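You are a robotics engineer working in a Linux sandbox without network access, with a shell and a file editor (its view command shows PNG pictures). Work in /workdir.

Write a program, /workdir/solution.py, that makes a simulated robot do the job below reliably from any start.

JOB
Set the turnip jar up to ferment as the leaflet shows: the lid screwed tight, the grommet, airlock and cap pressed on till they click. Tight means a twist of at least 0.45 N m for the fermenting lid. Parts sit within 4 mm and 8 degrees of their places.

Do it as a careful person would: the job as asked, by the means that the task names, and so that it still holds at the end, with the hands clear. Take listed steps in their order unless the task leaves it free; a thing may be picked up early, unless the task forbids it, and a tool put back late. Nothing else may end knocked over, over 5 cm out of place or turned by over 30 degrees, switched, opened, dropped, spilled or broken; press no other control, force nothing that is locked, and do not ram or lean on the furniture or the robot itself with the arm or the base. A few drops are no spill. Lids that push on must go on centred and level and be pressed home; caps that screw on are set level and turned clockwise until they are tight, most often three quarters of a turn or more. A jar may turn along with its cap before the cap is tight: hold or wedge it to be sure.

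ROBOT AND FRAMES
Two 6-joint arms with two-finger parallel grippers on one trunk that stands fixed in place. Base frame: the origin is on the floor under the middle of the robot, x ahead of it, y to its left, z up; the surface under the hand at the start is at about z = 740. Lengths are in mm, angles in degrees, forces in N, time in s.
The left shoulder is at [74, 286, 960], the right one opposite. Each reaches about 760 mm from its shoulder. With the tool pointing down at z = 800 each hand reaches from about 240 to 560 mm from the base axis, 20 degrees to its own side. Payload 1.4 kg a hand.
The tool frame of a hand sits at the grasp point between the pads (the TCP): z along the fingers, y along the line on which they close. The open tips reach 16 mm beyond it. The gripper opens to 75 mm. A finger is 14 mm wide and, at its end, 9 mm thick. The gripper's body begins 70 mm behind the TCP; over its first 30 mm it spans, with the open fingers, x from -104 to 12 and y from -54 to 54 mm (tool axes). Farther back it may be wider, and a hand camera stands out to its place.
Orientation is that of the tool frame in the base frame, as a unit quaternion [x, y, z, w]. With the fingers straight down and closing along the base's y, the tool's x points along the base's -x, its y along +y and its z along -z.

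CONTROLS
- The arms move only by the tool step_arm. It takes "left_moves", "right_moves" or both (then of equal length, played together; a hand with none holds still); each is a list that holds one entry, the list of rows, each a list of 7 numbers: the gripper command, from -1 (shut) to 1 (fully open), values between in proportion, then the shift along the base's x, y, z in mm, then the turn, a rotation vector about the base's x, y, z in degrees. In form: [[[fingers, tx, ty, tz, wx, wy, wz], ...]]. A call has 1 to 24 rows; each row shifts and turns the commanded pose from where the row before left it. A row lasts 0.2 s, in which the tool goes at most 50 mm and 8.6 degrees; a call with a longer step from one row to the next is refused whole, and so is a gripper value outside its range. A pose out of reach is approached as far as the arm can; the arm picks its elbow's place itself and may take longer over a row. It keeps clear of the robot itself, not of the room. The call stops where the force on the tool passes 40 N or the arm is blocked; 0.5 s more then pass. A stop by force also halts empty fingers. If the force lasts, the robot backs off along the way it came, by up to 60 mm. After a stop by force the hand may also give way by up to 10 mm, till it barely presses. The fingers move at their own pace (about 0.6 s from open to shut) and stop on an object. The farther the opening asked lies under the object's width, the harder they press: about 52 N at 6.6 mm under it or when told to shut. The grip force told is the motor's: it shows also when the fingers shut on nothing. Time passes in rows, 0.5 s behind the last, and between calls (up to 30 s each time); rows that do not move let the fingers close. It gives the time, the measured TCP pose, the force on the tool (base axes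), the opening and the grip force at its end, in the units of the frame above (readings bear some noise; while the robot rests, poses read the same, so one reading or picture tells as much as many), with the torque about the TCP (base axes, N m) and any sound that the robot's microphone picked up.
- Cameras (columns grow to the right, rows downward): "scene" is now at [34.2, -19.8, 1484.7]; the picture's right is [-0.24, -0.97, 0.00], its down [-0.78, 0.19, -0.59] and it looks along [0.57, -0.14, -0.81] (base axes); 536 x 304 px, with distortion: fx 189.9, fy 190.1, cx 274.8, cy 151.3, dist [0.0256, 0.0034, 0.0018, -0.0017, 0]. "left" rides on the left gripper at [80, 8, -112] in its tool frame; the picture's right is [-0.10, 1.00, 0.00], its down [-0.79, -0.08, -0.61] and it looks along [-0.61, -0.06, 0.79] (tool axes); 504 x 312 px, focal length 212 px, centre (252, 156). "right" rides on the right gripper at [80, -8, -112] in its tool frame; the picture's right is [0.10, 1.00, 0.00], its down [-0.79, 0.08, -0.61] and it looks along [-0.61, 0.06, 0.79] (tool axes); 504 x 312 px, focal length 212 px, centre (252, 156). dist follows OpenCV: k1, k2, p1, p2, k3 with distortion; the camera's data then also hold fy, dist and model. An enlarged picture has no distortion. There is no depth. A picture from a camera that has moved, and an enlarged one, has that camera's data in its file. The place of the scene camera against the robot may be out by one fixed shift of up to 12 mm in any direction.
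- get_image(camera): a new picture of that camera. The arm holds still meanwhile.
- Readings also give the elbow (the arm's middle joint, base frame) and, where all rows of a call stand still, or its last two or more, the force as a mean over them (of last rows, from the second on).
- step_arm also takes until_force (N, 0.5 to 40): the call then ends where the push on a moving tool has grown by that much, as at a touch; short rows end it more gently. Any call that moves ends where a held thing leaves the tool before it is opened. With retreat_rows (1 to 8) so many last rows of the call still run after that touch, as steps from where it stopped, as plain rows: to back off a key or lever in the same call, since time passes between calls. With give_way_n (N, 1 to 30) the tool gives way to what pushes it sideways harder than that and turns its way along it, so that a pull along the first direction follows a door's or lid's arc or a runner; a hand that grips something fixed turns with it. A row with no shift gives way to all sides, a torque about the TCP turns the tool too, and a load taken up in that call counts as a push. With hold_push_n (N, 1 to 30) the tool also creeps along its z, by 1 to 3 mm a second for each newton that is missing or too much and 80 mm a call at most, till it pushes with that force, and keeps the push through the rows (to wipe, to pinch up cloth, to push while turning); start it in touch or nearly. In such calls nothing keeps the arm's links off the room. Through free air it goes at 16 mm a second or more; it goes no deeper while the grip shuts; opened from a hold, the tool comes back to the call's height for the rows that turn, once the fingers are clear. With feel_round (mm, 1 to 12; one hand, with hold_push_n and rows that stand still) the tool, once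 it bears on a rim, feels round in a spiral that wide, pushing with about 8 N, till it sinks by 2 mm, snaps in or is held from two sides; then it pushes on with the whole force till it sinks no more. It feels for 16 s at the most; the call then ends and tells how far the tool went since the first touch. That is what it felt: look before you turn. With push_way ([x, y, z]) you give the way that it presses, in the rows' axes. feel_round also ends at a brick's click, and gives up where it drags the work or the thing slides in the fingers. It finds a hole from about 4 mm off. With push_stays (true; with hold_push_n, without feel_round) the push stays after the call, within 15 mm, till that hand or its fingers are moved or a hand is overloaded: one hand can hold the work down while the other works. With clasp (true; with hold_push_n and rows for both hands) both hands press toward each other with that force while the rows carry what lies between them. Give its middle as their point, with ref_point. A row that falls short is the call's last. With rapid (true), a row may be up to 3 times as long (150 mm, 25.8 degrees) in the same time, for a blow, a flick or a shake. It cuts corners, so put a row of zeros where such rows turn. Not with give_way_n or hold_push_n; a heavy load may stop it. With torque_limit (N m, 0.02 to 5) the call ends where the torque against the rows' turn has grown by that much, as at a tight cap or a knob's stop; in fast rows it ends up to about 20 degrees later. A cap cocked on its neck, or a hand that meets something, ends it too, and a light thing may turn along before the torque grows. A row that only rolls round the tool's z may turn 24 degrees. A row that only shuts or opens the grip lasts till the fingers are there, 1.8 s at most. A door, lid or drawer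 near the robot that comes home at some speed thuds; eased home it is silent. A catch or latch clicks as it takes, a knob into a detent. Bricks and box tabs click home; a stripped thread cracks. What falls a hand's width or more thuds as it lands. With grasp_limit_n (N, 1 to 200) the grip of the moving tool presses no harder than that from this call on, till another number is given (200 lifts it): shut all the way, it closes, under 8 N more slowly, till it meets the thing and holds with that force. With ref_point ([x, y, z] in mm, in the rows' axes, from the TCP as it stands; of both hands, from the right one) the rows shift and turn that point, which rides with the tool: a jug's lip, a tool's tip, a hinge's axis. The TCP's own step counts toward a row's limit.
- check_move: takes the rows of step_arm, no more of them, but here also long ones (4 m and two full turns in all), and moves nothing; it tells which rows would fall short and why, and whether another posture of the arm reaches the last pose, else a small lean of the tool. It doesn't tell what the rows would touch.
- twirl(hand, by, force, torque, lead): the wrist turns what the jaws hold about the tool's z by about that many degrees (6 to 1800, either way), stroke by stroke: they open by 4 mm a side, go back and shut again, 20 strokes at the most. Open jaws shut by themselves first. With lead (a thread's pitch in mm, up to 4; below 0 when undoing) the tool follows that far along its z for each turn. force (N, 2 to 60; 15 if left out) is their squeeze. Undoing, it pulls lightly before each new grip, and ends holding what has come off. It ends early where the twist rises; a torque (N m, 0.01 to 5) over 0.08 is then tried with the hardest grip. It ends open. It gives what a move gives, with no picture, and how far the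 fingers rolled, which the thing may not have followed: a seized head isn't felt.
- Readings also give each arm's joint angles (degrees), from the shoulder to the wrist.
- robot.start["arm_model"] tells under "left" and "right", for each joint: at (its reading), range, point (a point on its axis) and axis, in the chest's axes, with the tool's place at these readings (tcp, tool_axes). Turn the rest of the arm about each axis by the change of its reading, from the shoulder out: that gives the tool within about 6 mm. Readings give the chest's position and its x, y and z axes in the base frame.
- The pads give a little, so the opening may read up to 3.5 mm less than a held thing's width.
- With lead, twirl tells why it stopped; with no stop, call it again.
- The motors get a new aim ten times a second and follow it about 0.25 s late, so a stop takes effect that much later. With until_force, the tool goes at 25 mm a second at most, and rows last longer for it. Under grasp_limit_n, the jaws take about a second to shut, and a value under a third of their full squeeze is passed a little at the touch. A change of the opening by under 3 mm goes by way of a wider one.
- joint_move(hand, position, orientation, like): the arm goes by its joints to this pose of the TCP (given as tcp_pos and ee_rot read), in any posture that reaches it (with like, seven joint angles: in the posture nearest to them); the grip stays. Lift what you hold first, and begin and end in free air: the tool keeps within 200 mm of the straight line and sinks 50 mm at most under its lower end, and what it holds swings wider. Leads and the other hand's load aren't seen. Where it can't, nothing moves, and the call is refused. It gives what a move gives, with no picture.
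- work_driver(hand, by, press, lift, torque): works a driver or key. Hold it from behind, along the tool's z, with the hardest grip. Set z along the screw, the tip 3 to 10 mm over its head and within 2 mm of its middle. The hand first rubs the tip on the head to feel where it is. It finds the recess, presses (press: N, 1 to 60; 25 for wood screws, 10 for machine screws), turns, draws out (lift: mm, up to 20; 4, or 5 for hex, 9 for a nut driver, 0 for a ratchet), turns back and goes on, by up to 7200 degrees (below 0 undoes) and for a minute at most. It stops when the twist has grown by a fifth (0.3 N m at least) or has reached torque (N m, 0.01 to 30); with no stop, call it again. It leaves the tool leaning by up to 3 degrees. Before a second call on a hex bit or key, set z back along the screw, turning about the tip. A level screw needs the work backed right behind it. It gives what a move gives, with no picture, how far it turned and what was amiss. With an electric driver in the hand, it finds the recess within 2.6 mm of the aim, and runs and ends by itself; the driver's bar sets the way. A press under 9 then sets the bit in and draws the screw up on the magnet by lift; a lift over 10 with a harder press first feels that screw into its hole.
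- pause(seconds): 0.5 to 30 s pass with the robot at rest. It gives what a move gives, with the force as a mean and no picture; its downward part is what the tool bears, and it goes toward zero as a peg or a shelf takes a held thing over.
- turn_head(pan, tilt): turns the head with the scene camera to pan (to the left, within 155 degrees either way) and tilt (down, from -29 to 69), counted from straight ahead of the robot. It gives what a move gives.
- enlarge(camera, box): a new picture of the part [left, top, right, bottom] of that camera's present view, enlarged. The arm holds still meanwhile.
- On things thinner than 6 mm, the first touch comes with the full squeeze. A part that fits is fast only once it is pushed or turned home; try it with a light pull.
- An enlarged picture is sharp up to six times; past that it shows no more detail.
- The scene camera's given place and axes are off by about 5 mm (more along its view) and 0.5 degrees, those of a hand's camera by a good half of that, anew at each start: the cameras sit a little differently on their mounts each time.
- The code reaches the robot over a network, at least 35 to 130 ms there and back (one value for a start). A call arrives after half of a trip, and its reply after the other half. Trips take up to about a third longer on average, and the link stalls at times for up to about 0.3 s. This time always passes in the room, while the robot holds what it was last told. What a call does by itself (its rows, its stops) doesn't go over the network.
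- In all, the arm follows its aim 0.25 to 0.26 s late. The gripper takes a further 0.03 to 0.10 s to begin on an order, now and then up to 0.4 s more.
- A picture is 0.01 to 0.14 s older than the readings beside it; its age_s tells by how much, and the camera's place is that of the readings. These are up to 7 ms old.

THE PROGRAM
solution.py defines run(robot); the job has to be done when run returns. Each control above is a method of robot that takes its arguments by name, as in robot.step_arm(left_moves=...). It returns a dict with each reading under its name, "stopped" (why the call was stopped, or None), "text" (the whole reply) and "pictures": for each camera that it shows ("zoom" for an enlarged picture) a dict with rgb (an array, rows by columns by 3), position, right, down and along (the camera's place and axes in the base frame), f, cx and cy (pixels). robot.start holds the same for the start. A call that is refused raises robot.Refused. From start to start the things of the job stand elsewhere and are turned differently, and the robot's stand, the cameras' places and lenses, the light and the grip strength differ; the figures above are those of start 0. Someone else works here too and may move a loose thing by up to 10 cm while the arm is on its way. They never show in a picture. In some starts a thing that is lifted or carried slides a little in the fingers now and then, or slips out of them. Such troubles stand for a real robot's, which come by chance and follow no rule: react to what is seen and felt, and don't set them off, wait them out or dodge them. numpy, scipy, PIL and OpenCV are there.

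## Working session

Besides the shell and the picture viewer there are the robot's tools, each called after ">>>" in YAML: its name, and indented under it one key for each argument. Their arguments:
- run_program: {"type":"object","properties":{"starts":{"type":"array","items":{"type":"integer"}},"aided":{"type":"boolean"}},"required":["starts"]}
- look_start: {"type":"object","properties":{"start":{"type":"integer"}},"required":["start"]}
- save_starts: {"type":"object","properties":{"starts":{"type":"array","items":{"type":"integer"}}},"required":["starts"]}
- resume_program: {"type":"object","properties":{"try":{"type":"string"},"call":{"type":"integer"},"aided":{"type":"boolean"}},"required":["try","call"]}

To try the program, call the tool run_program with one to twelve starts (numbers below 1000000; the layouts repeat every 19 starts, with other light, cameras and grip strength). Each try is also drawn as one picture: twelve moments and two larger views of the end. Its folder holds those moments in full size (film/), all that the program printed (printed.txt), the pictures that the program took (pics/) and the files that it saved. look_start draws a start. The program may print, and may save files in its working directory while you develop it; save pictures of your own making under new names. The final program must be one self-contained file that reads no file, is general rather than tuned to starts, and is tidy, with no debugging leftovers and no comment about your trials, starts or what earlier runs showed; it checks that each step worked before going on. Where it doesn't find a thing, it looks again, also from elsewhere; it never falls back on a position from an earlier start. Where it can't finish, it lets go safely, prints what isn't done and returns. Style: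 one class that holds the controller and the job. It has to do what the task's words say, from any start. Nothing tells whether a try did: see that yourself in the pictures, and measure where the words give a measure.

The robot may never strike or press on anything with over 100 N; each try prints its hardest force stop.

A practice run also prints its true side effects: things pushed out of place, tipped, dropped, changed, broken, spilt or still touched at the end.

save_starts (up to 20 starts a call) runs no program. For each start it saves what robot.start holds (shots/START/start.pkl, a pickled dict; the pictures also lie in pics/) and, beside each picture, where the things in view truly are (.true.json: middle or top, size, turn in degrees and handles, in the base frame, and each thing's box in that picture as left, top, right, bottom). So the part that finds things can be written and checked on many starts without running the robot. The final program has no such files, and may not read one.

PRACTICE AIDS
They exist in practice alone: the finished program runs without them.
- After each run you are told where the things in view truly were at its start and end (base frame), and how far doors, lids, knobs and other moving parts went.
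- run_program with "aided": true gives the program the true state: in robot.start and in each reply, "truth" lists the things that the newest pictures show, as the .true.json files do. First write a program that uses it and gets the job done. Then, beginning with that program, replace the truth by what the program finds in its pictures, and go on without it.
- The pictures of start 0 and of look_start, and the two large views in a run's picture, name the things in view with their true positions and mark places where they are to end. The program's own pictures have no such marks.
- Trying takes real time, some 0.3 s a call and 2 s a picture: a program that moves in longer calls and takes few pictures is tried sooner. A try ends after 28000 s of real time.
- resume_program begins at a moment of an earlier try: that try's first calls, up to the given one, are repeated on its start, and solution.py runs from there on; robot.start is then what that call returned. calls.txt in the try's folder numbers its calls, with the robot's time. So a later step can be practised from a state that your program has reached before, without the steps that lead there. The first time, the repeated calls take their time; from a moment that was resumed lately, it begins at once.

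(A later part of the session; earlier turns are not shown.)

```bash
cd /workdir; sed -n 1,360p src/50_job.py
```

```text
# ---------------------------------------------------------------- the controller and the job

class Fermenter:
    """Sets the turnip jar up to ferment. A step that goes wrong raises RuntimeError and is tried again."""

    def __init__(self, robot):
        self.robot, self.now = robot, dict(robot.start)
        self.arms = {hand: Data(aim=self.joints(hand), gap=75.0, friction=FRICTION, load=None, parked=False,
                                way_out=UP) for hand in SIDES}
        self.cameras = {name: Data(error=NO_ERROR, shift=np.zeros(3), colour=None, lens=None,
                                   home=self.joints(name) if name in SIDES else None) for name in (*SIDES, 'scene')}
        self.sightings, self.things, self.fitted, self.boards, self.missed = [], [], [], [], []
        self.jar = self.handle = self.leaflet = self.edge = self.rack = self.placed = None
        self.calibrated, self.centred, self.tight = [], False, False
        self.to_run_down, self.snaps, self.clicks, self.tried = THREAD, 0, 0, []

    # ------------------------------------------------------------ readings and motion

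    def call(self, control, **arguments):
        reply = getattr(self.robot, control)(**arguments)
        self.now.update(reply)
        heard = str(reply.get('heard') or '')
        self.snaps += heard.count('snap') + heard.count('click')
        self.clicks += heard.count('snap') + heard.count('click') - heard.count('pop')
        return reply

    def reading(self, hand):
        return np.array(self.now[hand + '_tcp_pos']), Rotation.from_quat(self.now[hand + '_ee_rot']).as_matrix()

    def joints(self, hand):
        """The joint angles, reckoned from the tool's reading, which is finer than their own."""
        read = np.array(self.now[hand + '_joint angles'])[[0, 1, 3, 4, 5, 6]]
        reckoned = inverse(hand, *self.reading(hand))
        return reckoned if abs(reckoned - read).max() < 1 else read

    def tool(self, hand):
        """Where the tool truly is."""
        return forward(hand, self.joints(hand), self.cameras[hand].error)

    def gap(self, hand):
        return self.now[hand + '_finger_gap']

    def solve(self, hand, at, axes):
        joints = inverse(hand, at, axes, self.cameras[hand].error)
        if not ((joints > JOINT_LOW + 1) & (joints < JOINT_HIGH - 1)).all():
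            raise RuntimeError(f'the {hand} arm does not reach there')
        return joints

    def steps(self, hand, path):
        """The tool's shift and turn from each of these postures to the next."""
        places = forward(hand, np.vstack([self.arms[hand].aim, path]))
        turns = turn_of(places.axes[1:] @ np.swapaxes(places.axes[:-1], 1, 2))
        return np.hstack([np.diff(places.at, axis=0), turns])

    def barred(self, hand, path):
        """Tells whether the robot would hold an arm back from these postures, to keep it off the other one."""
        rows = [[1.0, *step] for step in self.steps(hand, path).tolist()]
        return 'other arm' in self.call('check_move', **{hand + '_moves': [rows]})['text']

    def play(self, hand, path, gaps=None, bearing=False):
        """Tell an arm these joint angles, one to a row. It may be stopped only if it is meant to bear on something."""
        arm, rows = self.arms[hand], []
        for step, gap in zip(self.steps(hand, path), [arm.gap] * len(path) if gaps is None else gaps):
            count = int(max(norm(step[:3]) / 49, norm(step[3:]) / 8.4)) + 1
            rows += [[float(gap) / 37.5 - 1, *(step / count).tolist()]] * count
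            arm.gap = gap
        for first in range(0, len(rows), 24):
            stopped = self.call('step_arm', **{hand + '_moves': [rows[first:first + 24]]})['stopped']
            if stopped:
                arm.aim = self.joints(hand)
                if bearing and 'blocked' in stopped:
                    return
                raise RuntimeError(f'the {hand} arm stopped: {stopped}')
        arm.aim = np.array(path[-1])

    def sweep(self, hand, corners, pace=1.0):
        """Move through these postures in free air, softly, each joint told ahead by as much as it sticks."""
        corners = np.vstack([self.arms[hand].aim, corners])
        steps = np.diff(corners, axis=0)
        ways = np.linalg.norm(np.diff(forward(hand, corners).at, axis=0), axis=1)
        rows = np.maximum.reduce([ways / 28, abs(steps).max(1) / 5, abs(steps[:, 1:4].sum(1)) / 5]) / pace + 1e-3
        marks = np.append(0, np.cumsum(rows))
        count = int(np.ceil(marks[-1])) + 2
        speeds = np.minimum(np.minimum(np.arange(count), np.arange(count)[::-1]) + 1, 3)
        times = np.cumsum(speeds) / speeds.sum() * marks[-1]
        path = np.array([np.interp(times, marks, joint) for joint in corners.T]).T
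        ahead = np.clip(np.diff(path, axis=0, prepend=corners[:1]) / 0.04, -1, 1) * self.friction(hand, path)
        self.play(hand, np.vstack([path + ahead, path[-1] + ahead[-1], path[-1]]))
        self.arms[hand].aim = self.joints(hand)

    def friction(self, hand, joints):
        """Half the band (degrees) in which each joint sticks; it is wider the farther the arm reaches."""
        reach = np.linalg.norm(forward(hand, joints).at[..., :2] - [60, 300 * SIDES[hand]], axis=-1, keepdims=True)
        return self.arms[hand].friction * (1 + np.array([0, 0.0016, 0.0006, 0.0006, 0, 0]) * (reach - 480))

    def tremble(self, hand, path, fading=8, strength=1.3):
        """A path with a tremor on it that keeps the joints from sticking, and that fades out at its end."""
        path = np.vstack([path, np.repeat(path[-1:], fading + 1, axis=0)])
        sizes = np.concatenate([np.full(len(path) - fading - 1, strength), np.linspace(strength, 0.7, fading), [0]])
        wave = np.where((np.arange(len(path)) + 1) // 2 % 2, -1.0, 1.0) * sizes
        return path + np.outer(wave, SHAKE * self.friction(hand, path[-1]))

    def line(self, hand, at, axes, step):
        """Postures along the straight line from the tool's aim to a pose."""
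        here = forward(hand, self.arms[hand].aim, self.cameras[hand].error)
        turned = turn_of(axes @ here.axes.T)
        count = int(max(norm(at - here.at), 3 * norm(turned)) / step) + 1
        shares = np.arange(1, count + 1) / count
        return self.solve(hand, here.at + np.outer(shares, at - here.at),
                          np.array([turn(share * turned) @ here.axes for share in shares]))

    def ease(self, hand, at, axes, step=3.5, within=np.inf, free=True):
        """Bring the tool to a pose exactly. In free air the aim is then tied to where the arm came to rest."""
        for _ in range(3):
            self.play(hand, self.tremble(hand, self.line(hand, at, axes, step)))
            if free and self.now[hand + '_force'][2] > 6:
                raise RuntimeError(f'the {hand} hand has met something')
            if free:
                self.arms[hand].aim = self.joints(hand)
            if norm((self.tool(hand).at - at) * [1, 1, 0.5]) < within:
                break

    def relax(self, hand):
        """Stop pushing, without pulling: aim the arm at where it is."""
        self.play(hand, np.linspace(self.arms[hand].aim, self.joints(hand), 4)[1:], bearing=True)

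    def shift(self, hand, by, pace=1.0):
        """Move the tool straight, by as much of this shift as the arm can."""
        here = forward(hand, self.arms[hand].aim, self.cameras[hand].error)
        path = inverse(hand, here.at + np.outer(np.arange(1, 9) / 8, by), here.axes, self.cameras[hand].error)
        reached = ((path > JOINT_LOW + 1) & (path < JOINT_HIGH - 1)).all(1) & (path[:, 2] > 18)
        if reached[0]:
            self.sweep(hand, path[np.cumprod(reached) > 0], pace)

    def withdraw(self, hand):
        arm = self.arms[hand]
        way, arm.way_out = arm.way_out, UP
        self.shift(hand, 50 * way, 0.35)

    def open(self, hand, gap):
        arm = self.arms[hand]
        if abs(arm.gap - min(gap, 75)) > 0.5:
            self.play(hand, [arm.aim] * 3, [min(gap, 75)] * 3)
        arm.load = None

    def shut(self, hand, width):
        """Close the fingers gently on something of this width, then with their whole force."""
        arm = self.arms[hand]
        gaps = [*np.arange(arm.gap - 6, max(width - 4, 1), -6), 0, 0, 0]
        self.play(hand, [arm.aim] * len(gaps), gaps)
        if not width - 5 < self.gap(hand) < width + 3:
            raise RuntimeError(f"the fingers shut to {self.gap(hand)} mm, not on {width:.0f}")

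    # ------------------------------------------------------------ keeping clear

    def ground(self, points):
        """Height of the table, a board or the gasket's rack under these points."""
        height = np.full(np.shape(points)[:-1], TABLE)
        for board in self.boards:
            height[(abs((points - board.at) @ board.axes)[..., :2] < [130, 120]).all(-1)] = TABLE + BOARD
        if self.rack is not None:
            height[np.linalg.norm((points - self.rack)[..., :2], axis=-1) < 47] = TABLE + 2 * BOARD
        return height

    def furniture(self):
        """All that stands still: the robot's stand, the table, the boards and the leaflet."""
        found = [block((0, 0, 565), (178, 700, 300)), block((500, -760, 900), (700, 130, 600))]
        found.append(block(((self.edge or 200) + 500, 0, TABLE - 50), (500, 900, 50)))
        found += [block(board.at, (130, 120, BOARD), board.axes) for board in self.boards]
        if self.boards:
            grey = self.boards[1]
            found += [block(grey.at + grey.axes @ [*spot, BOARD], size) for spot, *size in PEGS]
        if self.rack is not None:
            found.append(block([*self.rack[:2], TABLE + BOARD], (47, BOARD)))
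        if self.leaflet is not None:
            sheet = self.leaflet.axes @ about(1, LEAFLET_LEAN)
            found.append(block(self.leaflet.at + sheet @ [25, 0, 150], (30, 215, 160), sheet))
        return found

    def obstacles(self, hand, *but):
        """What an arm must keep clear of, but for these things."""
        found = self.furniture() + [block((100, -440 * SIDES[hand], 1200), (240, 195, 340))]
        if not self.arms[OTHER[hand]].parked:
            found += arm_blocks(self.tool(OTHER[hand]))
        for thing in self.things + self.fitted[3:] + [self.jar]:
            if thing is not None and all(thing is not other for other in but):
                found += blocks_of(thing.name, thing)
        if self.handle is not None and all(other != 'handle' for other in but if isinstance(other, str)):
            found.append(handle_block(self.jar, self.handle))
        return found

    def room(self, hand, postures):
        """For each posture, the least room around the arm and what it holds."""
        arm = self.arms[hand]
        balls = hand_balls(max(arm.gap, self.gap(hand)))
        if arm.load:
            rings = ring_points(arm.load.name, arm.load)[::2]
            balls = np.vstack([balls, np.column_stack([rings, np.ones(len(rings))])])
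        return clearances(forward(hand, postures, self.cameras[hand].error), balls, self.obstacles(hand)).min(1)

    def travel(self, hand, goal):
        """Go to a posture by the shortest way that keeps well clear of everything."""
        error, start, loaded = self.cameras[hand].error, self.arms[hand].aim, self.arms[hand].load is not None
        ends = forward(hand, np.array([start, goal]), error)
        if abs(goal - start).max() < 0.5:
            return

        def detours(k):
            inward = -unit((ends.at[k] - [60, 300 * SIDES[hand], 0]) * [1, 1, 0])
            ways = [up * UP + back * inward for up in (40, 90, 150, 220) for back in (0, 60, 130)]
            postures = inverse(hand, ends.at[k] + ways, ends.axes[k], error)
            return [[]] + [[posture] for posture in postures[np.isfinite(strain(postures))]]

        def shortfall(route):
            postures = np.vstack([np.linspace(a, b, int(abs(b - a).max() / 1.5) + 2) for a, b in zip(route, route[1:])])
            room, at = self.room(hand, postures), forward(hand, postures, error).at
            near_ends = [room[k] - 1 + 0.2 * np.linalg.norm(at - at[k], axis=1) for k in (0, -1)]
            return (np.minimum(np.minimum(*near_ends), 24) - room).max()

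        def length(route):
            beyond_table = np.maximum(self.edge + 60 - forward(hand, route).at[1:-1, 0], 0).sum() if loaded else 0
            return np.linalg.norm(np.diff(route, axis=0) * [1, 1, 0.7, 0.5, 0.4, 0.3], axis=1).sum() + beyond_table

        high = [[], *([inverse(hand, [60, 300 * SIDES[hand], 1080] + 330 * level(heading), tool(heading, 35))]
                      for heading in SIDES[hand] * np.array([-45, -15, 15]))]
        routes = [np.array([start, *a, *b, *c, goal]) for a, b, c in itertools.product(detours(0), high, detours(1))]
        routes.sort(key=length)
        tried = []
        for route in routes[:30] + routes[30::4]:
            tried.append((shortfall(route), route))
            if tried[-1][0] <= 0:
                break
        lack, route = min(tried, key=lambda pair: pair[0])
        if lack > 10:
            raise RuntimeError(f'no clear way for the {hand} arm')
        self.arms[hand].parked = False
        self.sweep(hand, route[1:], 0.8 if loaded else 1.1)

    def park(self, hand):
        side = SIDES[hand]
        if not self.arms[hand].parked:
            self.travel(hand, inverse(hand, np.array([290, 375 * side, 1100]), tool(12 * side, 35)))
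            self.arms[hand].parked = True
        if not self.arms[hand].load:
            self.open(hand, 75)

    # ------------------------------------------------------------ looking

    def base_of(self, name):
        camera = self.cameras[name]
        return camera_base(name, camera, self.joints(name) if name in SIDES else None, camera.error)

    def snap(self, name, points=None):
        """A picture, enlarged around these points if any, with its camera given in the frame that it rides on."""
        camera = self.cameras[name]
        if points is None:
            picture = dict(self.call('get_image', camera=name)['pictures'][name])
        else:
            base, size = self.base_of(name), camera.lens.size
            pixels = project(camera.lens, (points - base.at) @ base.axes).clip(0, size)
            half = size * np.clip((np.ptp(pixels, axis=0) / size).max(), 1 / 6, 1) / 2
            middle = np.clip((pixels.min(0) + pixels.max(0)) / 2, half, size - half)
            box = [float(x) for x in (*(middle - half), *(middle + half))]
            picture = dict(self.call('enlarge', camera=name, box=box)['pictures']['zoom'])
        if camera.home is None:
            camera.home = np.array(picture['position'], float)
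        at, axes = self.reading(name) if name in SIDES else (camera.home, np.eye(3))
        picture['position'] = (picture['position'] - at) @ axes + camera.shift
        for key in ('right', 'down', 'along'):
            picture[key] = picture[key] @ axes
        if points is None:
            camera.colour = table_colour_in(picture['rgb']) if camera.colour is None else camera.colour
            camera.lens = lens_of(picture)
        return picture

    def look(self, name, points=None):
        """A view of the room, with the fingers masked."""
        view, base = make_view(self.snap(name, points), self.cameras[name].colour), self.base_of(name)
        if name in SIDES:
            hide_hand(view, self.gap(name))
        view.eye, view.axes = base.at + base.axes @ view.eye, view.axes @ base.axes.T
        return view

    def shows(self, name, points):
        """The share of these points that lie in a camera's field, clear of its fingers."""
        lens, base = self.cameras[name].lens, self.base_of(name)
        lens = Data(**vars(lens), hidden=np.zeros(lens.size[::-1], np.float32))
        hide_hand(lens, self.gap(name))
        return in_sight(lens, project(lens, (points - base.at) @ base.axes)).mean()

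    def others(self, but=None):
        """Names and poses of what may hide a thing."""
        found = [(thing.name, thing) for thing in self.things + self.fitted if thing is not but]
        if self.jar is not None and but is not self.jar:
            found.append(stacked(['jar', 'turnips'], self.jar)[1])
        for hand, arm in self.arms.items():
            if arm.load and arm.load is not but:
                found.append((arm.load.name, self.load_pose(hand)))
        return found

    def new_thing(self, name, seen):
        """A thing at rest, with the height that its middle should have and the doubt about that."""
        tilt, height = min(rest_poses(name), key=lambda rest: abs(rest[0] - angle(seen.axis, UP)))
        rim = ring_points(name, seen, 5.0)
        under = self.ground(rim[rim[:, 2] < rim[:, 2].min() + 0.3 * height + 2])
        flat = np.ptp(under) < 1 and abs(tilt - angle(seen.axis, UP)) < 9
        thing = Data(name=name, at=seen.at, axis=seen.axis, height=under.mean() + height, doubt=0.7 if flat else 5.0,
                     upright=flat and tilt == 0, sure=name != 'bell')
        if name == 'jar':
            thing.height, thing.doubt, thing.upright = TABLE + height, 0.7, True
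        elif on_jar(seen):
            thing.height, thing.doubt, thing.upright = seen.at[2], 20.0, False
        return thing

    def note(self, name, view, seen, thing):
        """Keep a sighting, to tell the camera's error from."""
        base, far = self.base_of(name), norm(seen.at - view.eye)
        across = 0.5 + 0.0015 * far if name in SIDES else 1.5
        along = far * (0.006 + 0.2 / SHAPES[thing.name].radius * far / 200 if name in SIDES else 0.2)
        lean = np.hypot(np.sqrt(np.trace(seen.spread[3:, 3:])), np.radians(0.6))
        self.sightings.append(Data(
            camera=name, joints=self.joints(name) if name in SIDES else np.zeros(6), thing=thing,
            at=(seen.at - base.at) @ base.axes, axis=seen.axis @ base.axes,
            weights=frame(seen.at - view.eye).T / np.array([[across], [across], [along]]),
            upright=(name in SIDES and thing.upright) / lean))

    def overview(self, areas):
        """The table from above, with the arms out of the way, from pictures of these areas (x, y and half sizes)."""
        for hand in SIDES:
            self.park(hand)
        base, pictures = self.base_of('scene'), []
        for x, y, deep, wide in areas:
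            corners = np.array([(x + a, y + b, TABLE) for a in (-deep, deep) for b in (-wide, wide)])
            picture = self.snap('scene', corners)
            picture['position'] = base.at + picture['position']
            pictures.append(dict(picture, **{key: base.axes @ picture[key] for key in ('right', 'down', 'along')}))
        return top_view(pictures, self.cameras['scene'].colour)

    def survey(self):
        """Look over the table with the scene camera, and bring the map of it up to date."""
        top = self.overview([(x, y, 150, 200) for x in (560, 310) for y in (0, 370, -370)]
                            + [(790, y, 130, 330) for y in (290, -290)])
        self.leaflet, self.edge = find_leaflet(top), table_edge(top)
        self.boards = [find_board(top, white) for white in (True, False)]
        self.rack = self.boards[0].at + self.boards[0].axes @ [55, -55, 0]
        self.survey_jar(top, allowed_ground(top, self.leaflet, self.edge))
        allowed = self.open_ground(top)
        for name in PARTS:
            self.survey_parts(name, top, allowed)

    def glance(self):
        """Survey the table anew if anything on it has been moved."""
        top = self.overview([(480, y, 230, 290) for y in (270, -270)])
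        if not all(self.in_place(thing, top) for thing in self.things + [self.jar]):
            self.survey()

    def in_place(self, thing, top):
        """Tells whether the view from above shows a thing where it was, or could not show it there for the jar."""
```

```bash
cd /workdir; sed -n 360,700p src/50_job.py; cat src/95_dev.py
```

```text
        """Tells whether the view from above shows a thing where it was, or could not show it there for the jar."""
        if thing is self.jar:
            seen = fit(['jar', 'turnips'], thing, top, self.others(thing), 6.0, 1.0, (6.0, 6.0, 4.0))
            return seen.score > 0.4 and norm((seen.at - thing.at)[:2]) < 12
        seen = fit(thing.name, thing, top, self.others(thing), 5.0, 5.0, 5.0)
        sight = thing.at + np.linspace(0, 0.4, 20)[:, None] * (top.eye - thing.at)
        stack = [each for part in [self.jar, *self.fitted[4:]] for each in blocks_of(part.name, part)]
        hidden = distance_to(stack, sight).min() < 3
        return hidden or seen.evidence > 0.07 and norm(seen.at - thing.at) < 9

    def open_ground(self, view):
        """Mask of where a picture may show loose parts."""
        allowed = allowed_ground(view, self.leaflet, self.edge)
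        for name, at in stacked(['jar', 'turnips'], self.jar)[1:] + [(part.name, part) for part in self.fitted]:
            fill(view, allowed, ring_points(name, at, 2.0), 0.0)
        return allowed

    def survey_jar(self, top, allowed):
        """Find the jar: where it was, if it is still there, or else by the colour of the turnips."""
        if self.jar is not None and self.in_place(self.jar, top):
            heading, plain = find_handle(top, self.jar)
            self.handle = heading if plain > 0.02 else self.handle
            return
        found = [find_jar(top, pose(spot + (SEATS['jar'] - SEATS['turnips']) * UP), 30.0, height=12.0)
                 for spot in patches('turnips', top, allowed)[:4]]
        seen = max(found, key=lambda each: each.evidence, default=None)
        if seen is None or seen.score < 0.45:
            raise RuntimeError('the jar is not to be seen')
        self.handle = find_handle(top, seen)[0]
        seen.at = on_plane(top, project(top, seen.at), TABLE + SEATS['jar'])
        self.jar = self.jar or seen
        self.move_jar((seen.at - self.jar.at) * [1, 1, 0])
        self.note('scene', top, seen, self.jar)

    def move_jar(self, by):
        for part in self.fitted:
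            part.at = part.at + by
        self.jar = self.new_thing('jar', pose(self.jar.at + by))

    def survey_parts(self, name, top, allowed):
        """Find the loose parts of one kind. One that is not seen is taken to be hidden where it was."""
        known = [thing for thing in self.things if thing.name == name]
        wanted = ORDER[len(self.fitted):].count(name)
        still = [thing for thing in known if self.in_place(thing, top)]
        if len(still) < wanted:
            for seen in find_part(name, top, allowed, self.ground, [stacked(['jar', 'turnips'], self.jar)[1]]):
                refuted = sum(norm(seen.at - at) < 12 for at in self.missed) > 1
                if len(still) < wanted and not refuted and all(norm(seen.at - thing.at) > 20 for thing in still):
                    still.append(self.new_thing(name, seen))
                    self.note('scene', top, seen, still[-1])
        still += [thing for thing in known if all(norm(thing.at - other.at) > 20 for other in still)]
        self.things = [thing for thing in self.things if thing.name != name] + still[:wanted]

    def missing(self):
        """The kinds of which fewer loose parts are known than are still to be fitted."""
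        known = [thing.name for thing in self.things]
        return [name for name in PARTS if known.count(name) < ORDER[len(self.fitted):].count(name)]

    def vantage(self, point, dislike, distances=(150.0, 200.0, 260.0)):
        """Take a hand to where its camera sees a point, along a line of sight that is little disliked."""
        grid = np.meshgrid(np.arange(-110, 111, 10.0), np.arange(-10, 51, 10.0), distances, (0.1, 0.45))
        heading, tilt, far, up = (each.ravel() for each in grid)
        axes, options = tool(heading, tilt), []
        for hand in SIDES:
            lens = self.cameras[hand].lens
            sight = (axes @ unit(lens.axes[2] - up[:, None] * lens.axes[1])[..., None])[..., 0]
            eye = point - far[:, None] * sight
            postures = inverse(hand, eye - axes @ lens.eye, axes, self.cameras[hand].error)
            cost = strain(postures) + dislike(sight) + far / 100 + self.arms[hand].parked
            if norm((point - self.jar.at)[:2]) > 55:
                line = point + np.linspace(0, 1, 12)[:, None, None] * (eye - point)
                cost += 8 * ramp(distance_to(blocks_of('jar', self.jar), line).min(0), 15, -5)
            reached = np.isfinite(cost)
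            if reached.any():
                cost = cost[reached] + 20 * ramp(self.room(hand, postures[reached]), 35, 10)
                options.append((cost.min(), hand, postures[reached][cost.argmin()]))
        cost, hand, posture = min(options, key=lambda option: option[0], default=(np.inf, None, None))
        if cost > 20:
            raise RuntimeError('no hand can look there')
        self.park(OTHER[hand])
        self.travel(hand, posture)
        return hand

    def seek(self, names):
        """Look for missing parts of these kinds with the hand cameras: behind the jar first, then all over the table."""
        behind = self.jar.at + 105 * unit((self.jar.at - self.cameras['scene'].home) * [1, 1, 0])
        spots = [(*behind[:2], side, 90) for side in (-1, 1)]
        spots += [(x, y, 0, 130) for y in (-110, 110, -320, 320, -500, 500) for x in (self.edge + 110, 590)]
        for x, y, side, reach in spots:
            wanted, spot = [name for name in self.missing() if name in names], np.array([x, y, TABLE + 15])
            if not wanted:
                return
            try:
                hand = self.vantage(spot, lambda sight: 6 * (1 + sight[:, 2]) + 2 * side * sight[:, 1], (230.0, 290.0))
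            except RuntimeError:
                continue
            view = self.look(hand, np.array([spot + reach * level(heading) for heading in range(0, 360, 45)]))
            allowed = self.open_ground(view)
            for name in wanted:
                for seen in find_part(name, view, allowed, self.ground, self.others()):
                    apart = all(norm(seen.at - thing.at) > 20 for thing in self.things)
                    if name in self.missing() and seen.score > 0.6 and apart:
                        self.things.append(self.new_thing(name, seen))

    def calibrate(self, hand):
        """Learn the arm's friction, where its camera sits, and how far it is from its readings."""
        side, camera, arm = SIDES[hand], self.cameras[hand], self.arms[hand]
        bands = []
        for k, (at, heading, tilt) in enumerate((((400, 320, 980), 0, 15), ((450, 170, 1010), -35, 40))):
            posture = inverse(hand, np.array(at) * [1, side, 1], tool(side * heading, tilt))
            self.travel(hand, posture)
            if k == 0:
                self.find_mount(hand)
            rests = []
            for way in (1, -1):
                self.play(hand, posture + np.outer([1.5, 3, 3.5, 2.7, 1.8, 0.9, 0], way * SHAKE))
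                rests.append(self.joints(hand))
            bands.append((rests[0] - rests[1]) * SHAKE / 2 / self.friction(hand, posture))
            self.sight_things(hand, 45.0 if k == 0 else 15.0)
        arm.friction = FRICTION * np.clip((sum(bands) + 1) / 3, 0.7, 1.4)
        self.calibrated.append(hand)

    def find_mount(self, hand):
        camera, views, gaps = self.cameras[hand], [], []
        self.snap(hand)
        for gap in (0, 75):
            self.open(hand, gap)
            here = self.tool(hand)
            corners = np.array([(0, y, z) for y in (-55, 55) for z in (25, -40)])
            views.append(make_view(self.snap(hand, here.at + corners @ here.axes.T), camera.colour))
            gaps.append(self.gap(hand))
        shift, agreeing = camera_shift(views, gaps)
        if agreeing > 50:
            camera.shift = camera.shift + shift
        self.snap(hand)

    def sight_things(self, hand, reach):
        """Look at the things that are in view, the plainest first, and adjust the cameras by each."""
        plain = ['gasket', 'follower', 'cap', 'weight', 'jar', 'lid', 'cup', 'grommet', 'bell']
        for thing in sorted(self.things + [self.jar], key=lambda thing: plain.index(thing.name)):
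            if norm(thing.at - self.tool(hand).at) > 450 or self.shows(hand, ring_points(thing.name, thing)) < 0.85:
                continue
            view = self.look(hand, around(thing.name, thing, reach + 8))
            if thing is self.jar:
                seen = find_jar(view, thing, reach, 0.15 * reach, 30.0)
            else:
                guess = search(thing.name, thing, view, reach + 5)[0]
                seen = fit(thing.name, guess, view, self.others(thing), 0.1 * reach + 4, 12.0, 30.0)
            if seen.score > 0.62 and seen.seen > 0.6:
                self.note(hand, view, seen, thing)
                adjust(self.cameras, self.sightings)
                reach = max(0.6 * reach, 12.0)

    def inspect(self, hand, thing, anew=True):
        """A close look at a loose part. Returns it as it truly lies."""
        name, others = thing.name, self.others(thing)
        view = self.look(hand, around(name, thing, 18.0 if anew else 6.0))
        guesses = [search(name, thing, view, 20.0)[0] if anew else thing]
        if anew:
            guesses += resting_guesses(name, view.eye, guesses[0].at, float(self.ground(thing.at)))
        seen = best_fit(name, guesses, view, others, 5.0 if anew else 3.0, 6.0, 0.09)
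        seen = fit(name, seen, view, others, 1.5, 10.0, 10.0)
        if seen.score < 0.55 or seen.seen < 0.3:
            self.forget(thing)
            self.missed.append(thing.at)
            raise RuntimeError(f'the {name} is not where it was seen')
        sure = thing.sure and abs(seen.axis @ thing.axis) > 0.8 and norm(seen.at - thing.at) < 15
        if name == 'bell':
            closed_end = thing.axis if sure else closed_end_of(seen, view)
            if closed_end is not None:
                seen.axis, sure = seen.axis * np.sign(seen.axis @ closed_end), True
        if norm(seen.at - thing.at) > 8 or angle(seen.axis, thing.axis) > 25:
            self.forget(thing)
            thing = self.new_thing(name, seen)
            self.things.append(thing)
        if anew:
            self.note(hand, view, seen, thing)
            adjust(self.cameras, self.sightings)
            base, last = self.base_of(hand), self.sightings[-1]
            seen = pose(base.at + base.axes @ last.at, base.axes @ last.axis)
        thing.at, thing.axis, thing.sure = seen.at, seen.axis, sure or name != 'bell'
        if thing.doubt < 1 and abs(thing.at[2] - thing.height) < 4:
            sight = thing.at - view.eye
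            thing.at = thing.at + 0.6 * sight * (thing.height - thing.at[2]) / min(sight[2], -60)
        if thing.upright and angle(thing.axis, UP) < 4:
            thing.axis = UP
        return thing

    def forget(self, thing):
        self.things = [other for other in self.things if other is not thing]

    def load_pose(self, hand):
        here, load = self.tool(hand), self.arms[hand].load
        return pose(here.at + here.axes @ load.at, here.axes @ load.axis)

    def check_load(self, hand):
        """See how the part now sits in the fingers."""
        load, here, guess = self.arms[hand].load, self.tool(hand), self.load_pose(hand)
        if self.gap(hand) < load.hold.width - 6:
            raise RuntimeError(f'the {load.name} has slipped out')
        view, others = self.look(hand, around(load.name, guess, 8.0)), self.others(load)
        play = here.axes @ np.diag(np.square([4.0, 0.7, 4.0])) @ here.axes.T
        seen = fit(load.name, guess, view, others, 3.0, 8.0, play)
        if seen.score < 0.7:
            pad = here.at + here.axes @ PAD
            for pivot in (turn(degrees * here.axes[:, 1]) for degrees in (0, -15, 15, -35, 35)):
                start = pose(pad + pivot @ (guess.at - pad), pivot @ guess.axis)
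                start.at += here.axes @ ((search(load.name, start, view, 10.0)[0].at - start.at) @ here.axes * [1, 0, 1])
                other = fit(load.name, start, view, others, 4.0, 10.0, play)
                seen = other if other.evidence > seen.evidence + 0.06 else seen
        if seen.score < 0.55:
            raise RuntimeError(f'the {load.name} is not to be seen in the fingers')
        load.at, load.axis = (seen.at - here.at) @ here.axes, seen.axis @ here.axes

    # ------------------------------------------------------------ planning grips

    def grips(self, name, at, but=None, fitting=False):
        """Cost of each way to hold a part at a pose (by hand, hold and tilt), and the best heading for it."""
        part, ways = PARTS[name], holds(name)
        costs = np.full((2, len(ways), len(TILTS), len(HEADINGS)), np.inf)
        tilts, headings = np.meshgrid(TILTS, HEADINGS, indexing='ij')
        for (h, hand), (k, hold) in itertools.product(enumerate(SIDES), enumerate(ways)):
            error = self.cameras[hand].error
            place, axes = grip_on(at, hold, headings, tilts)
            usable = (axes[..., 2, 2] < (0.05 if fitting else -0.25)) & (abs(axes[..., 2, 1]) < 0.4)
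            usable &= (abs(tilts) == 90) | (hold.roll == 0)
            place, axes = place[usable], axes[usable]
            if not len(place):
                continue
            rise = rise_over(name, at, hold) + 8
            if fitting:
                rise = max(part.meet + 14 - part.stop, rise * (part.tips > 0) + 8)
            postures = inverse(hand, place, axes, error)
            cost = (strain(postures) + strain(inverse(hand, place + rise * UP, axes, error))) / 2
            cost += 8 * axes[:, 2, 1] ** 2 + 3 * (fitting and hold.level != ways[0].level) + (hold.roll != 0)
            for tried in self.tried:
                if tried.hand == hand and norm(tried.at - at.at) < 15:
                    cost += 3 * ramp(degrees_apart(axes, tried.axes), 40, 10)
            reached = np.isfinite(cost)
            if reached.any():
                cost[reached] += self.crowding(hand, postures[reached], min(hold.width + 16, 75), but, on_jar(at))
            costs[h, k][usable] = cost
        if fitting:
            costs += ((((TILTS - 30) / 25) ** 2).clip(0, 4) + 8 * ((TILTS > part.tilt) | (TILTS < -10)))[:, None]
        return Data(cost=costs.min(-1), heading=HEADINGS[costs.argmin(-1)], all=costs)

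    def crowding(self, hand, postures, gap, but, at_jar):
        """The cost of how little room the hand has in these grips. Its tips may just touch the ground."""
        place, balls = forward(hand, postures, self.cameras[hand].error), hand_balls(gap)
        room = clearances(place, balls, self.obstacles(hand, but))
        if at_jar:
            return lack_of(room[:, 16:].min(1))
        tips = place.at[:, None] + balls[:4, :3] @ np.swapaxes(place.axes, 1, 2)
        nearby = self.ground(tips[:, :, None] + [15 * level(heading) for heading in range(0, 360, 60)])
        at_edge = (nearby > tips[..., 2:] - 1).any(1).mean(1)
        room[:, :4] = 2 * room[:, :4] + 13
        room[:, 16:] -= 7
        room[:, 35:38] += 4
        return lack_of(room.min(1)) + 8 * at_edge

    def free_spots(self, name, but):
        """Some flat, open places at which a part can be put down."""
        radius = max(SHAPES[name].radius, SHAPES[name].height / 2)
        grid = np.array([(x, y, 0) for x in np.arange(self.edge + radius + 22, 600, 12.0) for y in range(-420, 421, 12)])
        heights = self.ground(grid[:, None] + [(radius + 16) * level(heading) for heading in range(0, 360, 30)])
        grid[:, 2] = heights.max(1)
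        raised = [each for each in self.obstacles('left', but) if len(each.half) == 2 or each.half[0] < 100]
        room = distance_to(raised, grid + 10 * UP) - radius
        good = (np.ptp(heights, axis=1) < 1) & (room > 18)
        grid, room = grid[good], room[good]
        wishes = [(self.edge + 50, 0), (self.edge + 50, 170), (self.edge + 50, -170), (420, 290), (420, -290), (460, 0)]
        best = {int(np.argmin(np.linalg.norm(grid[:, :2] - wish, axis=1) + 3 * np.maximum(60 - room, 0))) for wish in wishes}
        return [grid[k] for k in sorted(best)]

    def stopovers(self, name, but):
        """Ways to put a part down so as to grip it anew: the pose to let go in, and the costs of both grips."""
        found, lean = [], PARTS[name].lean
        for spot, (tilt, height) in itertools.product(self.free_spots(name, but), rest_poses(name)):
            lying = 0 < tilt < 180
            for heading in range(0, 360, 45) if lying else [0]:
                rest = pose(spot + height * UP, about(2, heading) @ about(1, tilt) @ UP)
                again = self.grips(name, rest, but)
                risk = 6.0 if (name, tilt == 0) in (('cup', True), ('cap', False)) else 1.0 * (tilt > 0)
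                found.append(Data(at=rest, put=again, again=again, risk=risk))
                if lying:
                    leans = [(heading, tilt + 18)] * (name == 'grommet' and tilt == 90)
                else:
                    leans = [(way, lean) for way in range(0, 360, 90) if tilt == 0 and lean]
                for way, leaning in leans:
                    loose = pose(spot, about(2, way) @ about(1, leaning) @ UP)
                    loose.at[2] += spot[2] - ring_points(name, loose)[:, 2].min()
                    found.append(Data(at=loose, put=self.grips(name, loose, but), again=again, risk=risk + 2))
        return found

    def choose(self, name, costs, but=None, regrip=False):
        """Of the grips that have these costs, the best for taking a part to the jar, by way of stopovers if need be."""
        seat = self.seat(name)
        seat.at = seat.at + PARTS[name].stop * UP
        there = self.grips(name, seat, but, fitting=True)
        onward, stopovers = [there.cost], []
        if regrip or (costs + there.cost).min() > 6.5:
            stopovers = self.stopovers(name, but)
            for _ in range(3):
                least = np.min(onward, axis=0)
                onward = [there.cost] + [7 + stop.risk + stop.put.cost + (stop.again.cost + least).min()
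                                         for stop in stopovers]
        total = costs + np.array(onward)
        total[0] += 50 * regrip
        if not np.isfinite(total.min()):
            raise RuntimeError(f'no way to bring the {name} to the jar')
        goal, *grip = np.unravel_index(total.argmin(), total.shape)
        grip, stop = tuple(grip), stopovers[goal - 1] if goal else Data(at=seat, put=there)
        hold, tilt = holds(name)[grip[1]], TILTS[grip[2]]
        return Data(grip=grip, hand=list(SIDES)[grip[0]], hold=hold, tilt=tilt, stopover=stop.at if goal else None,
                    cost=total.min(), axes_there=grip_on(stop.at, hold, stop.put.heading[grip], tilt)[1])

    def plan(self, thing, near=None):
        """How to grip a loose part; a hand that is near it already is preferred as it stands."""
        costs = self.grips(thing.name, thing, thing).all
        for k, hold in enumerate(holds(thing.name) if near else ()):
            apart = degrees_apart(grip_on(thing, hold, *np.meshgrid(HEADINGS, TILTS))[1], self.tool(near).axes)
            costs[list(SIDES).index(near), k] += np.minimum(apart / 40, 1.0) ** 2 - 1.5
        plan = self.choose(thing.name, costs.min(-1), thing)
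        plan.axes = grip_on(thing, plan.hold, HEADINGS[costs[plan.grip].argmin()], plan.tilt)[1]
        return plan

    def plan_onward(self, hand):
        """Where to take the part that a hand holds. It is gripped anew if it sits badly or has failed to go on."""
        load, ways = self.arms[hand].load, holds(self.arms[hand].load.name)
        misses = [norm((tool_at(load, hold, np.eye(3)))) + 99 * (hold.roll != load.hold.roll) for hold in ways]
        k = int(np.argmin(misses))
        axis = (tool(0, TILTS) @ about(2, ways[k].roll))[:, 2]
        off = np.degrees(np.arccos(np.clip(axis @ load.axis, -1, 1)))
        costs = np.full((2, len(ways), len(TILTS)), np.inf)
        costs[list(SIDES).index(hand), k] = np.where(off < off.min() + 6, off / 3, np.inf)
        off_centre = norm(np.cross(PAD - load.at, load.axis)) > 5.5 and load.name == 'weight'
        return self.choose(load.name, costs, regrip=off_centre or load.tries > 1)


# ================================================================ DEV HARNESS (not in final)
import pickle, time, traceback, zlib, base64, builtins
np.set_printoptions(precision=1, suppress=True, linewidth=200)
LOG, VIEWS, TROUBLES = [], [], []
DEV = Data(bot=None, n=0, t0=time.process_time(), last=None, out=None, fits=[])
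def short(t): return t['name'].split()[0] if 'board' in t['name'] else t['name'].split()[-1]
def true_of(name, at):
    c = [t for t in (DEV.bot.now.get('truth') or []) if short(t) == name]
    if not c: return None
    t = min(c, key=lambda t: norm(at - t['centre']))
    return Data(at=np.array(t['centre']) + (21.5 * level(t['yaw']) if name == 'jar' else 0), tilt=t['tilt'], yaw=t['yaw'])
def say(*a): builtins.print(f"[{DEV.n}]", *a, file=DEV.out, flush=True)
def print(*a):
    say('>>', *a); TROUBLES.append(f"{DEV.n}:" + ' '.join(map(str, a)).replace('Trouble: ', '').replace('the ', '')[:60])
def versus(name, at):
    t = true_of(name, at.at)
    return f'{at.at} T{angle(at.axis, UP):.1f}' + (f' err{at.at - t.at} T{t.tilt} y{t.yaw:.0f}' if t else '')
def wrap_method(name, after, before=None):
    old = getattr(Fermenter, name)
    def new(self, *a, **k):
        if before: before(self, *a, **k)
        try:
            r = old(self, *a, **k)
        except Exception as e:
            if not getattr(e, 'told', 0):
                e.told = 1; say('RAISE', name, repr(e)[:150], sc())
                if not isinstance(e, RuntimeError): say(traceback.format_exc()[-700:])
            raise
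        after(self, r, *a, **k); return r
    setattr(Fermenter, name, new)
def a_call(self, r, control, **k):
    DEV.n += 1
    slim = dict(r, pictures={c: {a: b for a, b in p.items() if a != 'rgb'} for c, p in r.get('pictures', {}).items()})
    LOG.append((control, k, slim))
    if r.get('stopped'): say('STOPPED', r['stopped'][:150])
    if r.get('heard'): say('HEARD', r['heard'], r.get('left_force' if 'left_moves' in k else 'right_force'))
wrap_method('call', a_call)
def a_look(self, v, name, *a, **k):
    v.n = DEV.n; DEV.fits = []
    VIEWS.append(dict(n=DEV.n, camera=name, eye=v.eye, axes=v.axes, colour=self.cameras[name].colour, hidden=zlib.compress(np.uint8(v.hidden).tobytes()), fits=[]))
wrap_method('look', a_look)
_fit = fit
def fit(names, start, view, others=(), *a, **k):
    r = _fit(names, start, view, others, *a, **k); DEV.last = (names, r, view, others); DEV.fits.append(r)
    if VIEWS and getattr(view, 'n', -1) == VIEWS[-1]['n']:
        VIEWS[-1]['fits'].append((names, pose(start.at, start.axis), [(n, pose(o.at, o.axis)) for n, o in others], a, r))
    return r
_hollow = hollowness
def hollowness(bell, view, end):
    r = _hollow(bell, view, end); say('hollow %.2f' % r, 'end', end, 'at %.0f' % angle(view.eye - bell.at, end)); return r
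def sc(f=None): f = f or (DEV.last and DEV.last[1]); return 'sc%.2f/%.2f' % (f.score, f.seen) if f else ''
def yaws(self): return [(short(x), x['centre'][2], x['yaw']) for x in self.now.get('truth') or [] if short(x) in ('lid', 'jar')]
def checkpoint(self, *a):
    state = {k: v for k, v in vars(self).items() if k not in ('robot', 'now')}
    pickle.dump(state, open(f'state_{DEV.n:03d}.pkl', 'wb'))
    say('--- step', len(self.fitted), (ORDER + ['end'])[len(self.fitted)], '%.0fs' % self.now['time_s'], 'cpu%.0f' % (time.process_time() - DEV.t0))
def listing(s): return ' '.join(t.name[:3] + ('' if t.axis[2] > .9 else '_T%.0f' % angle(t.axis, UP)) for t in s.things)
wrap_method('step', lambda *a: None, checkpoint)
wrap_method('survey', lambda s, r: say('survey', listing(s), 'jar', s.jar.at, s.handle))
wrap_method('seek', lambda s, r, n: say('seek', listing(s)))
wrap_method('calibrate', lambda s, r, h: say('calib', h, s.cameras[h].error[:9], s.cameras[h].shift, s.arms[h].friction * 10, len(s.sightings)))
wrap_method('inspect', lambda s, r, h, t, **k: say('inspect', t.name, sc(), versus(t.name, r)))
def a_load(s, r, h):
    l = s.arms[h].load
    say('load', sc(max(DEV.fits, key=lambda f: f.evidence)), 'n%d gap' % len(DEV.fits), s.gap(h), l.at, 'phi%.0f' % heading_of(-l.axis[[2, 0]]), versus(l.name, s.load_pose(h)))
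wrap_method('check_load', a_load)
wrap_method('refit', lambda s, r, v, t, *a, **k: say('refit', t.name, sc(), versus(t.name, DEV.last[1]), (t.at - s.jar.at)[:2] if t.name == 'follower' else ''))
wrap_method('sight_jar', lambda s, r, h: say('sight', DEV.last[0], sc(), versus(DEV.last[0], DEV.last[1])))
def hd(axes): return heading_of(-axes[:, 0] + axes[:, 2])
def plan_text(r): return f'{r.hand} L{r.hold.level:.0f} a{r.hold.aside:.0f} r{r.hold.roll:.0f} tilt{r.tilt:.0f} cost{r.cost:.1f} to hd{hd(r.axes_there):.0f} ' + (f'STOPOVER {r.stopover.at} {r.stopover.axis}' if r.stopover else '')
wrap_method('pick', lambda *a: None, lambda s, t, r: say('pick', t.name, 'hd%.0f' % hd(r.axes), plan_text(r)))
wrap_method('plan_onward', lambda s, r, h: say('onward', plan_text(r)))
wrap_method('vantage', lambda s, r, *a: say('vantage', r, s.tool(r).at))
wrap_method('enter', lambda s, r, h, at, axes, meet: say('enter', r, s.tool(h).at - at, meet))
def a_lean(s, r, h, at, axes, before, force, radius=0.0, rows=4):
    if rows > 1: say('  lean', force, radius or '', s.tool(h).at - at, s.now[h + '_force'], versus(s.arms[h].load.name, s.load_pose(h)))
wrap_method('lean', a_lean)
def stackz(s): return [(short(x)[:3], x['centre'][2], x['tilt']) for x in s.now.get('truth') or [] if short(x) in ('grommet', 'cup', 'cap') and x['centre'][2] > 880]
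wrap_method('press_home', lambda s, r, h, name, axes, high: say('press_home', name, 'high%.1f' % high, 'clicks', s.clicks, stackz(s)))
wrap_method('grasp', lambda s, r, h, t, hold, axes, **k: say('grasp', t.name, 'gap', s.gap(h), (s.tool(h).at - tool_at(t, hold, axes)), s.now[h + '_force']))
wrap_method('sight_placed', lambda s, r, h: say('confirm', s.placed.name, sc(r[0]), 'off', r[0].at - r[1].at, versus(s.placed.name, r[0])))
wrap_method('stroke', lambda s, r, h, way, *a: say('stroke', h, 'first%.0f span%.0f tilt%.0f' % (way.first, way.span, way.tilt), 'turned%.0f' % r[0], r[1], yaws(s)))
wrap_method('plan_hold', lambda s, r: say('hold', {k: (v if k == 'hand' else round(float(v), 1)) for k, v in vars(r).items() if k != 'place'}))
wrap_method('hold_handle', lambda s, r, h: say('handle gap', s.gap(h.hand), yaws(s)))
wrap_method('barred', lambda s, r, *a: r and say('barred'))
wrap_method('attempt', lambda *a: None)
RESUME = None
def run(robot):
    DEV.out = open('dev.txt', 'w')
    DEV.bot = b = Fermenter(robot)
    if RESUME:
        DEV.n = RESUME[0]
        vars(b).update(pickle.loads(zlib.decompress(base64.b64decode(RESUME[1]))))
        for h in SIDES:
            vars(b).setdefault('placed', None)
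            b.play(h, b.tremble(h, b.arms[h].aim[None])); off = b.joints(h) - b.arms[h].aim
            if abs(off).max() > 1: say('RESYNC', h, off)
            b.arms[h].aim = b.joints(h)
    try:
        globals().get('experiment', Fermenter.work)(b)
    except Exception:
        builtins.print(traceback.format_exc()[-900:])
    finally:
        say('END cpu%.0f' % (time.process_time() - DEV.t0))
        builtins.print(' | '.join(TROUBLES)[-400:])
        pickle.dump(dict(log=LOG, views=VIEWS, first=RESUME[0] if RESUME else 0), open('log.pkl', 'wb'))
```

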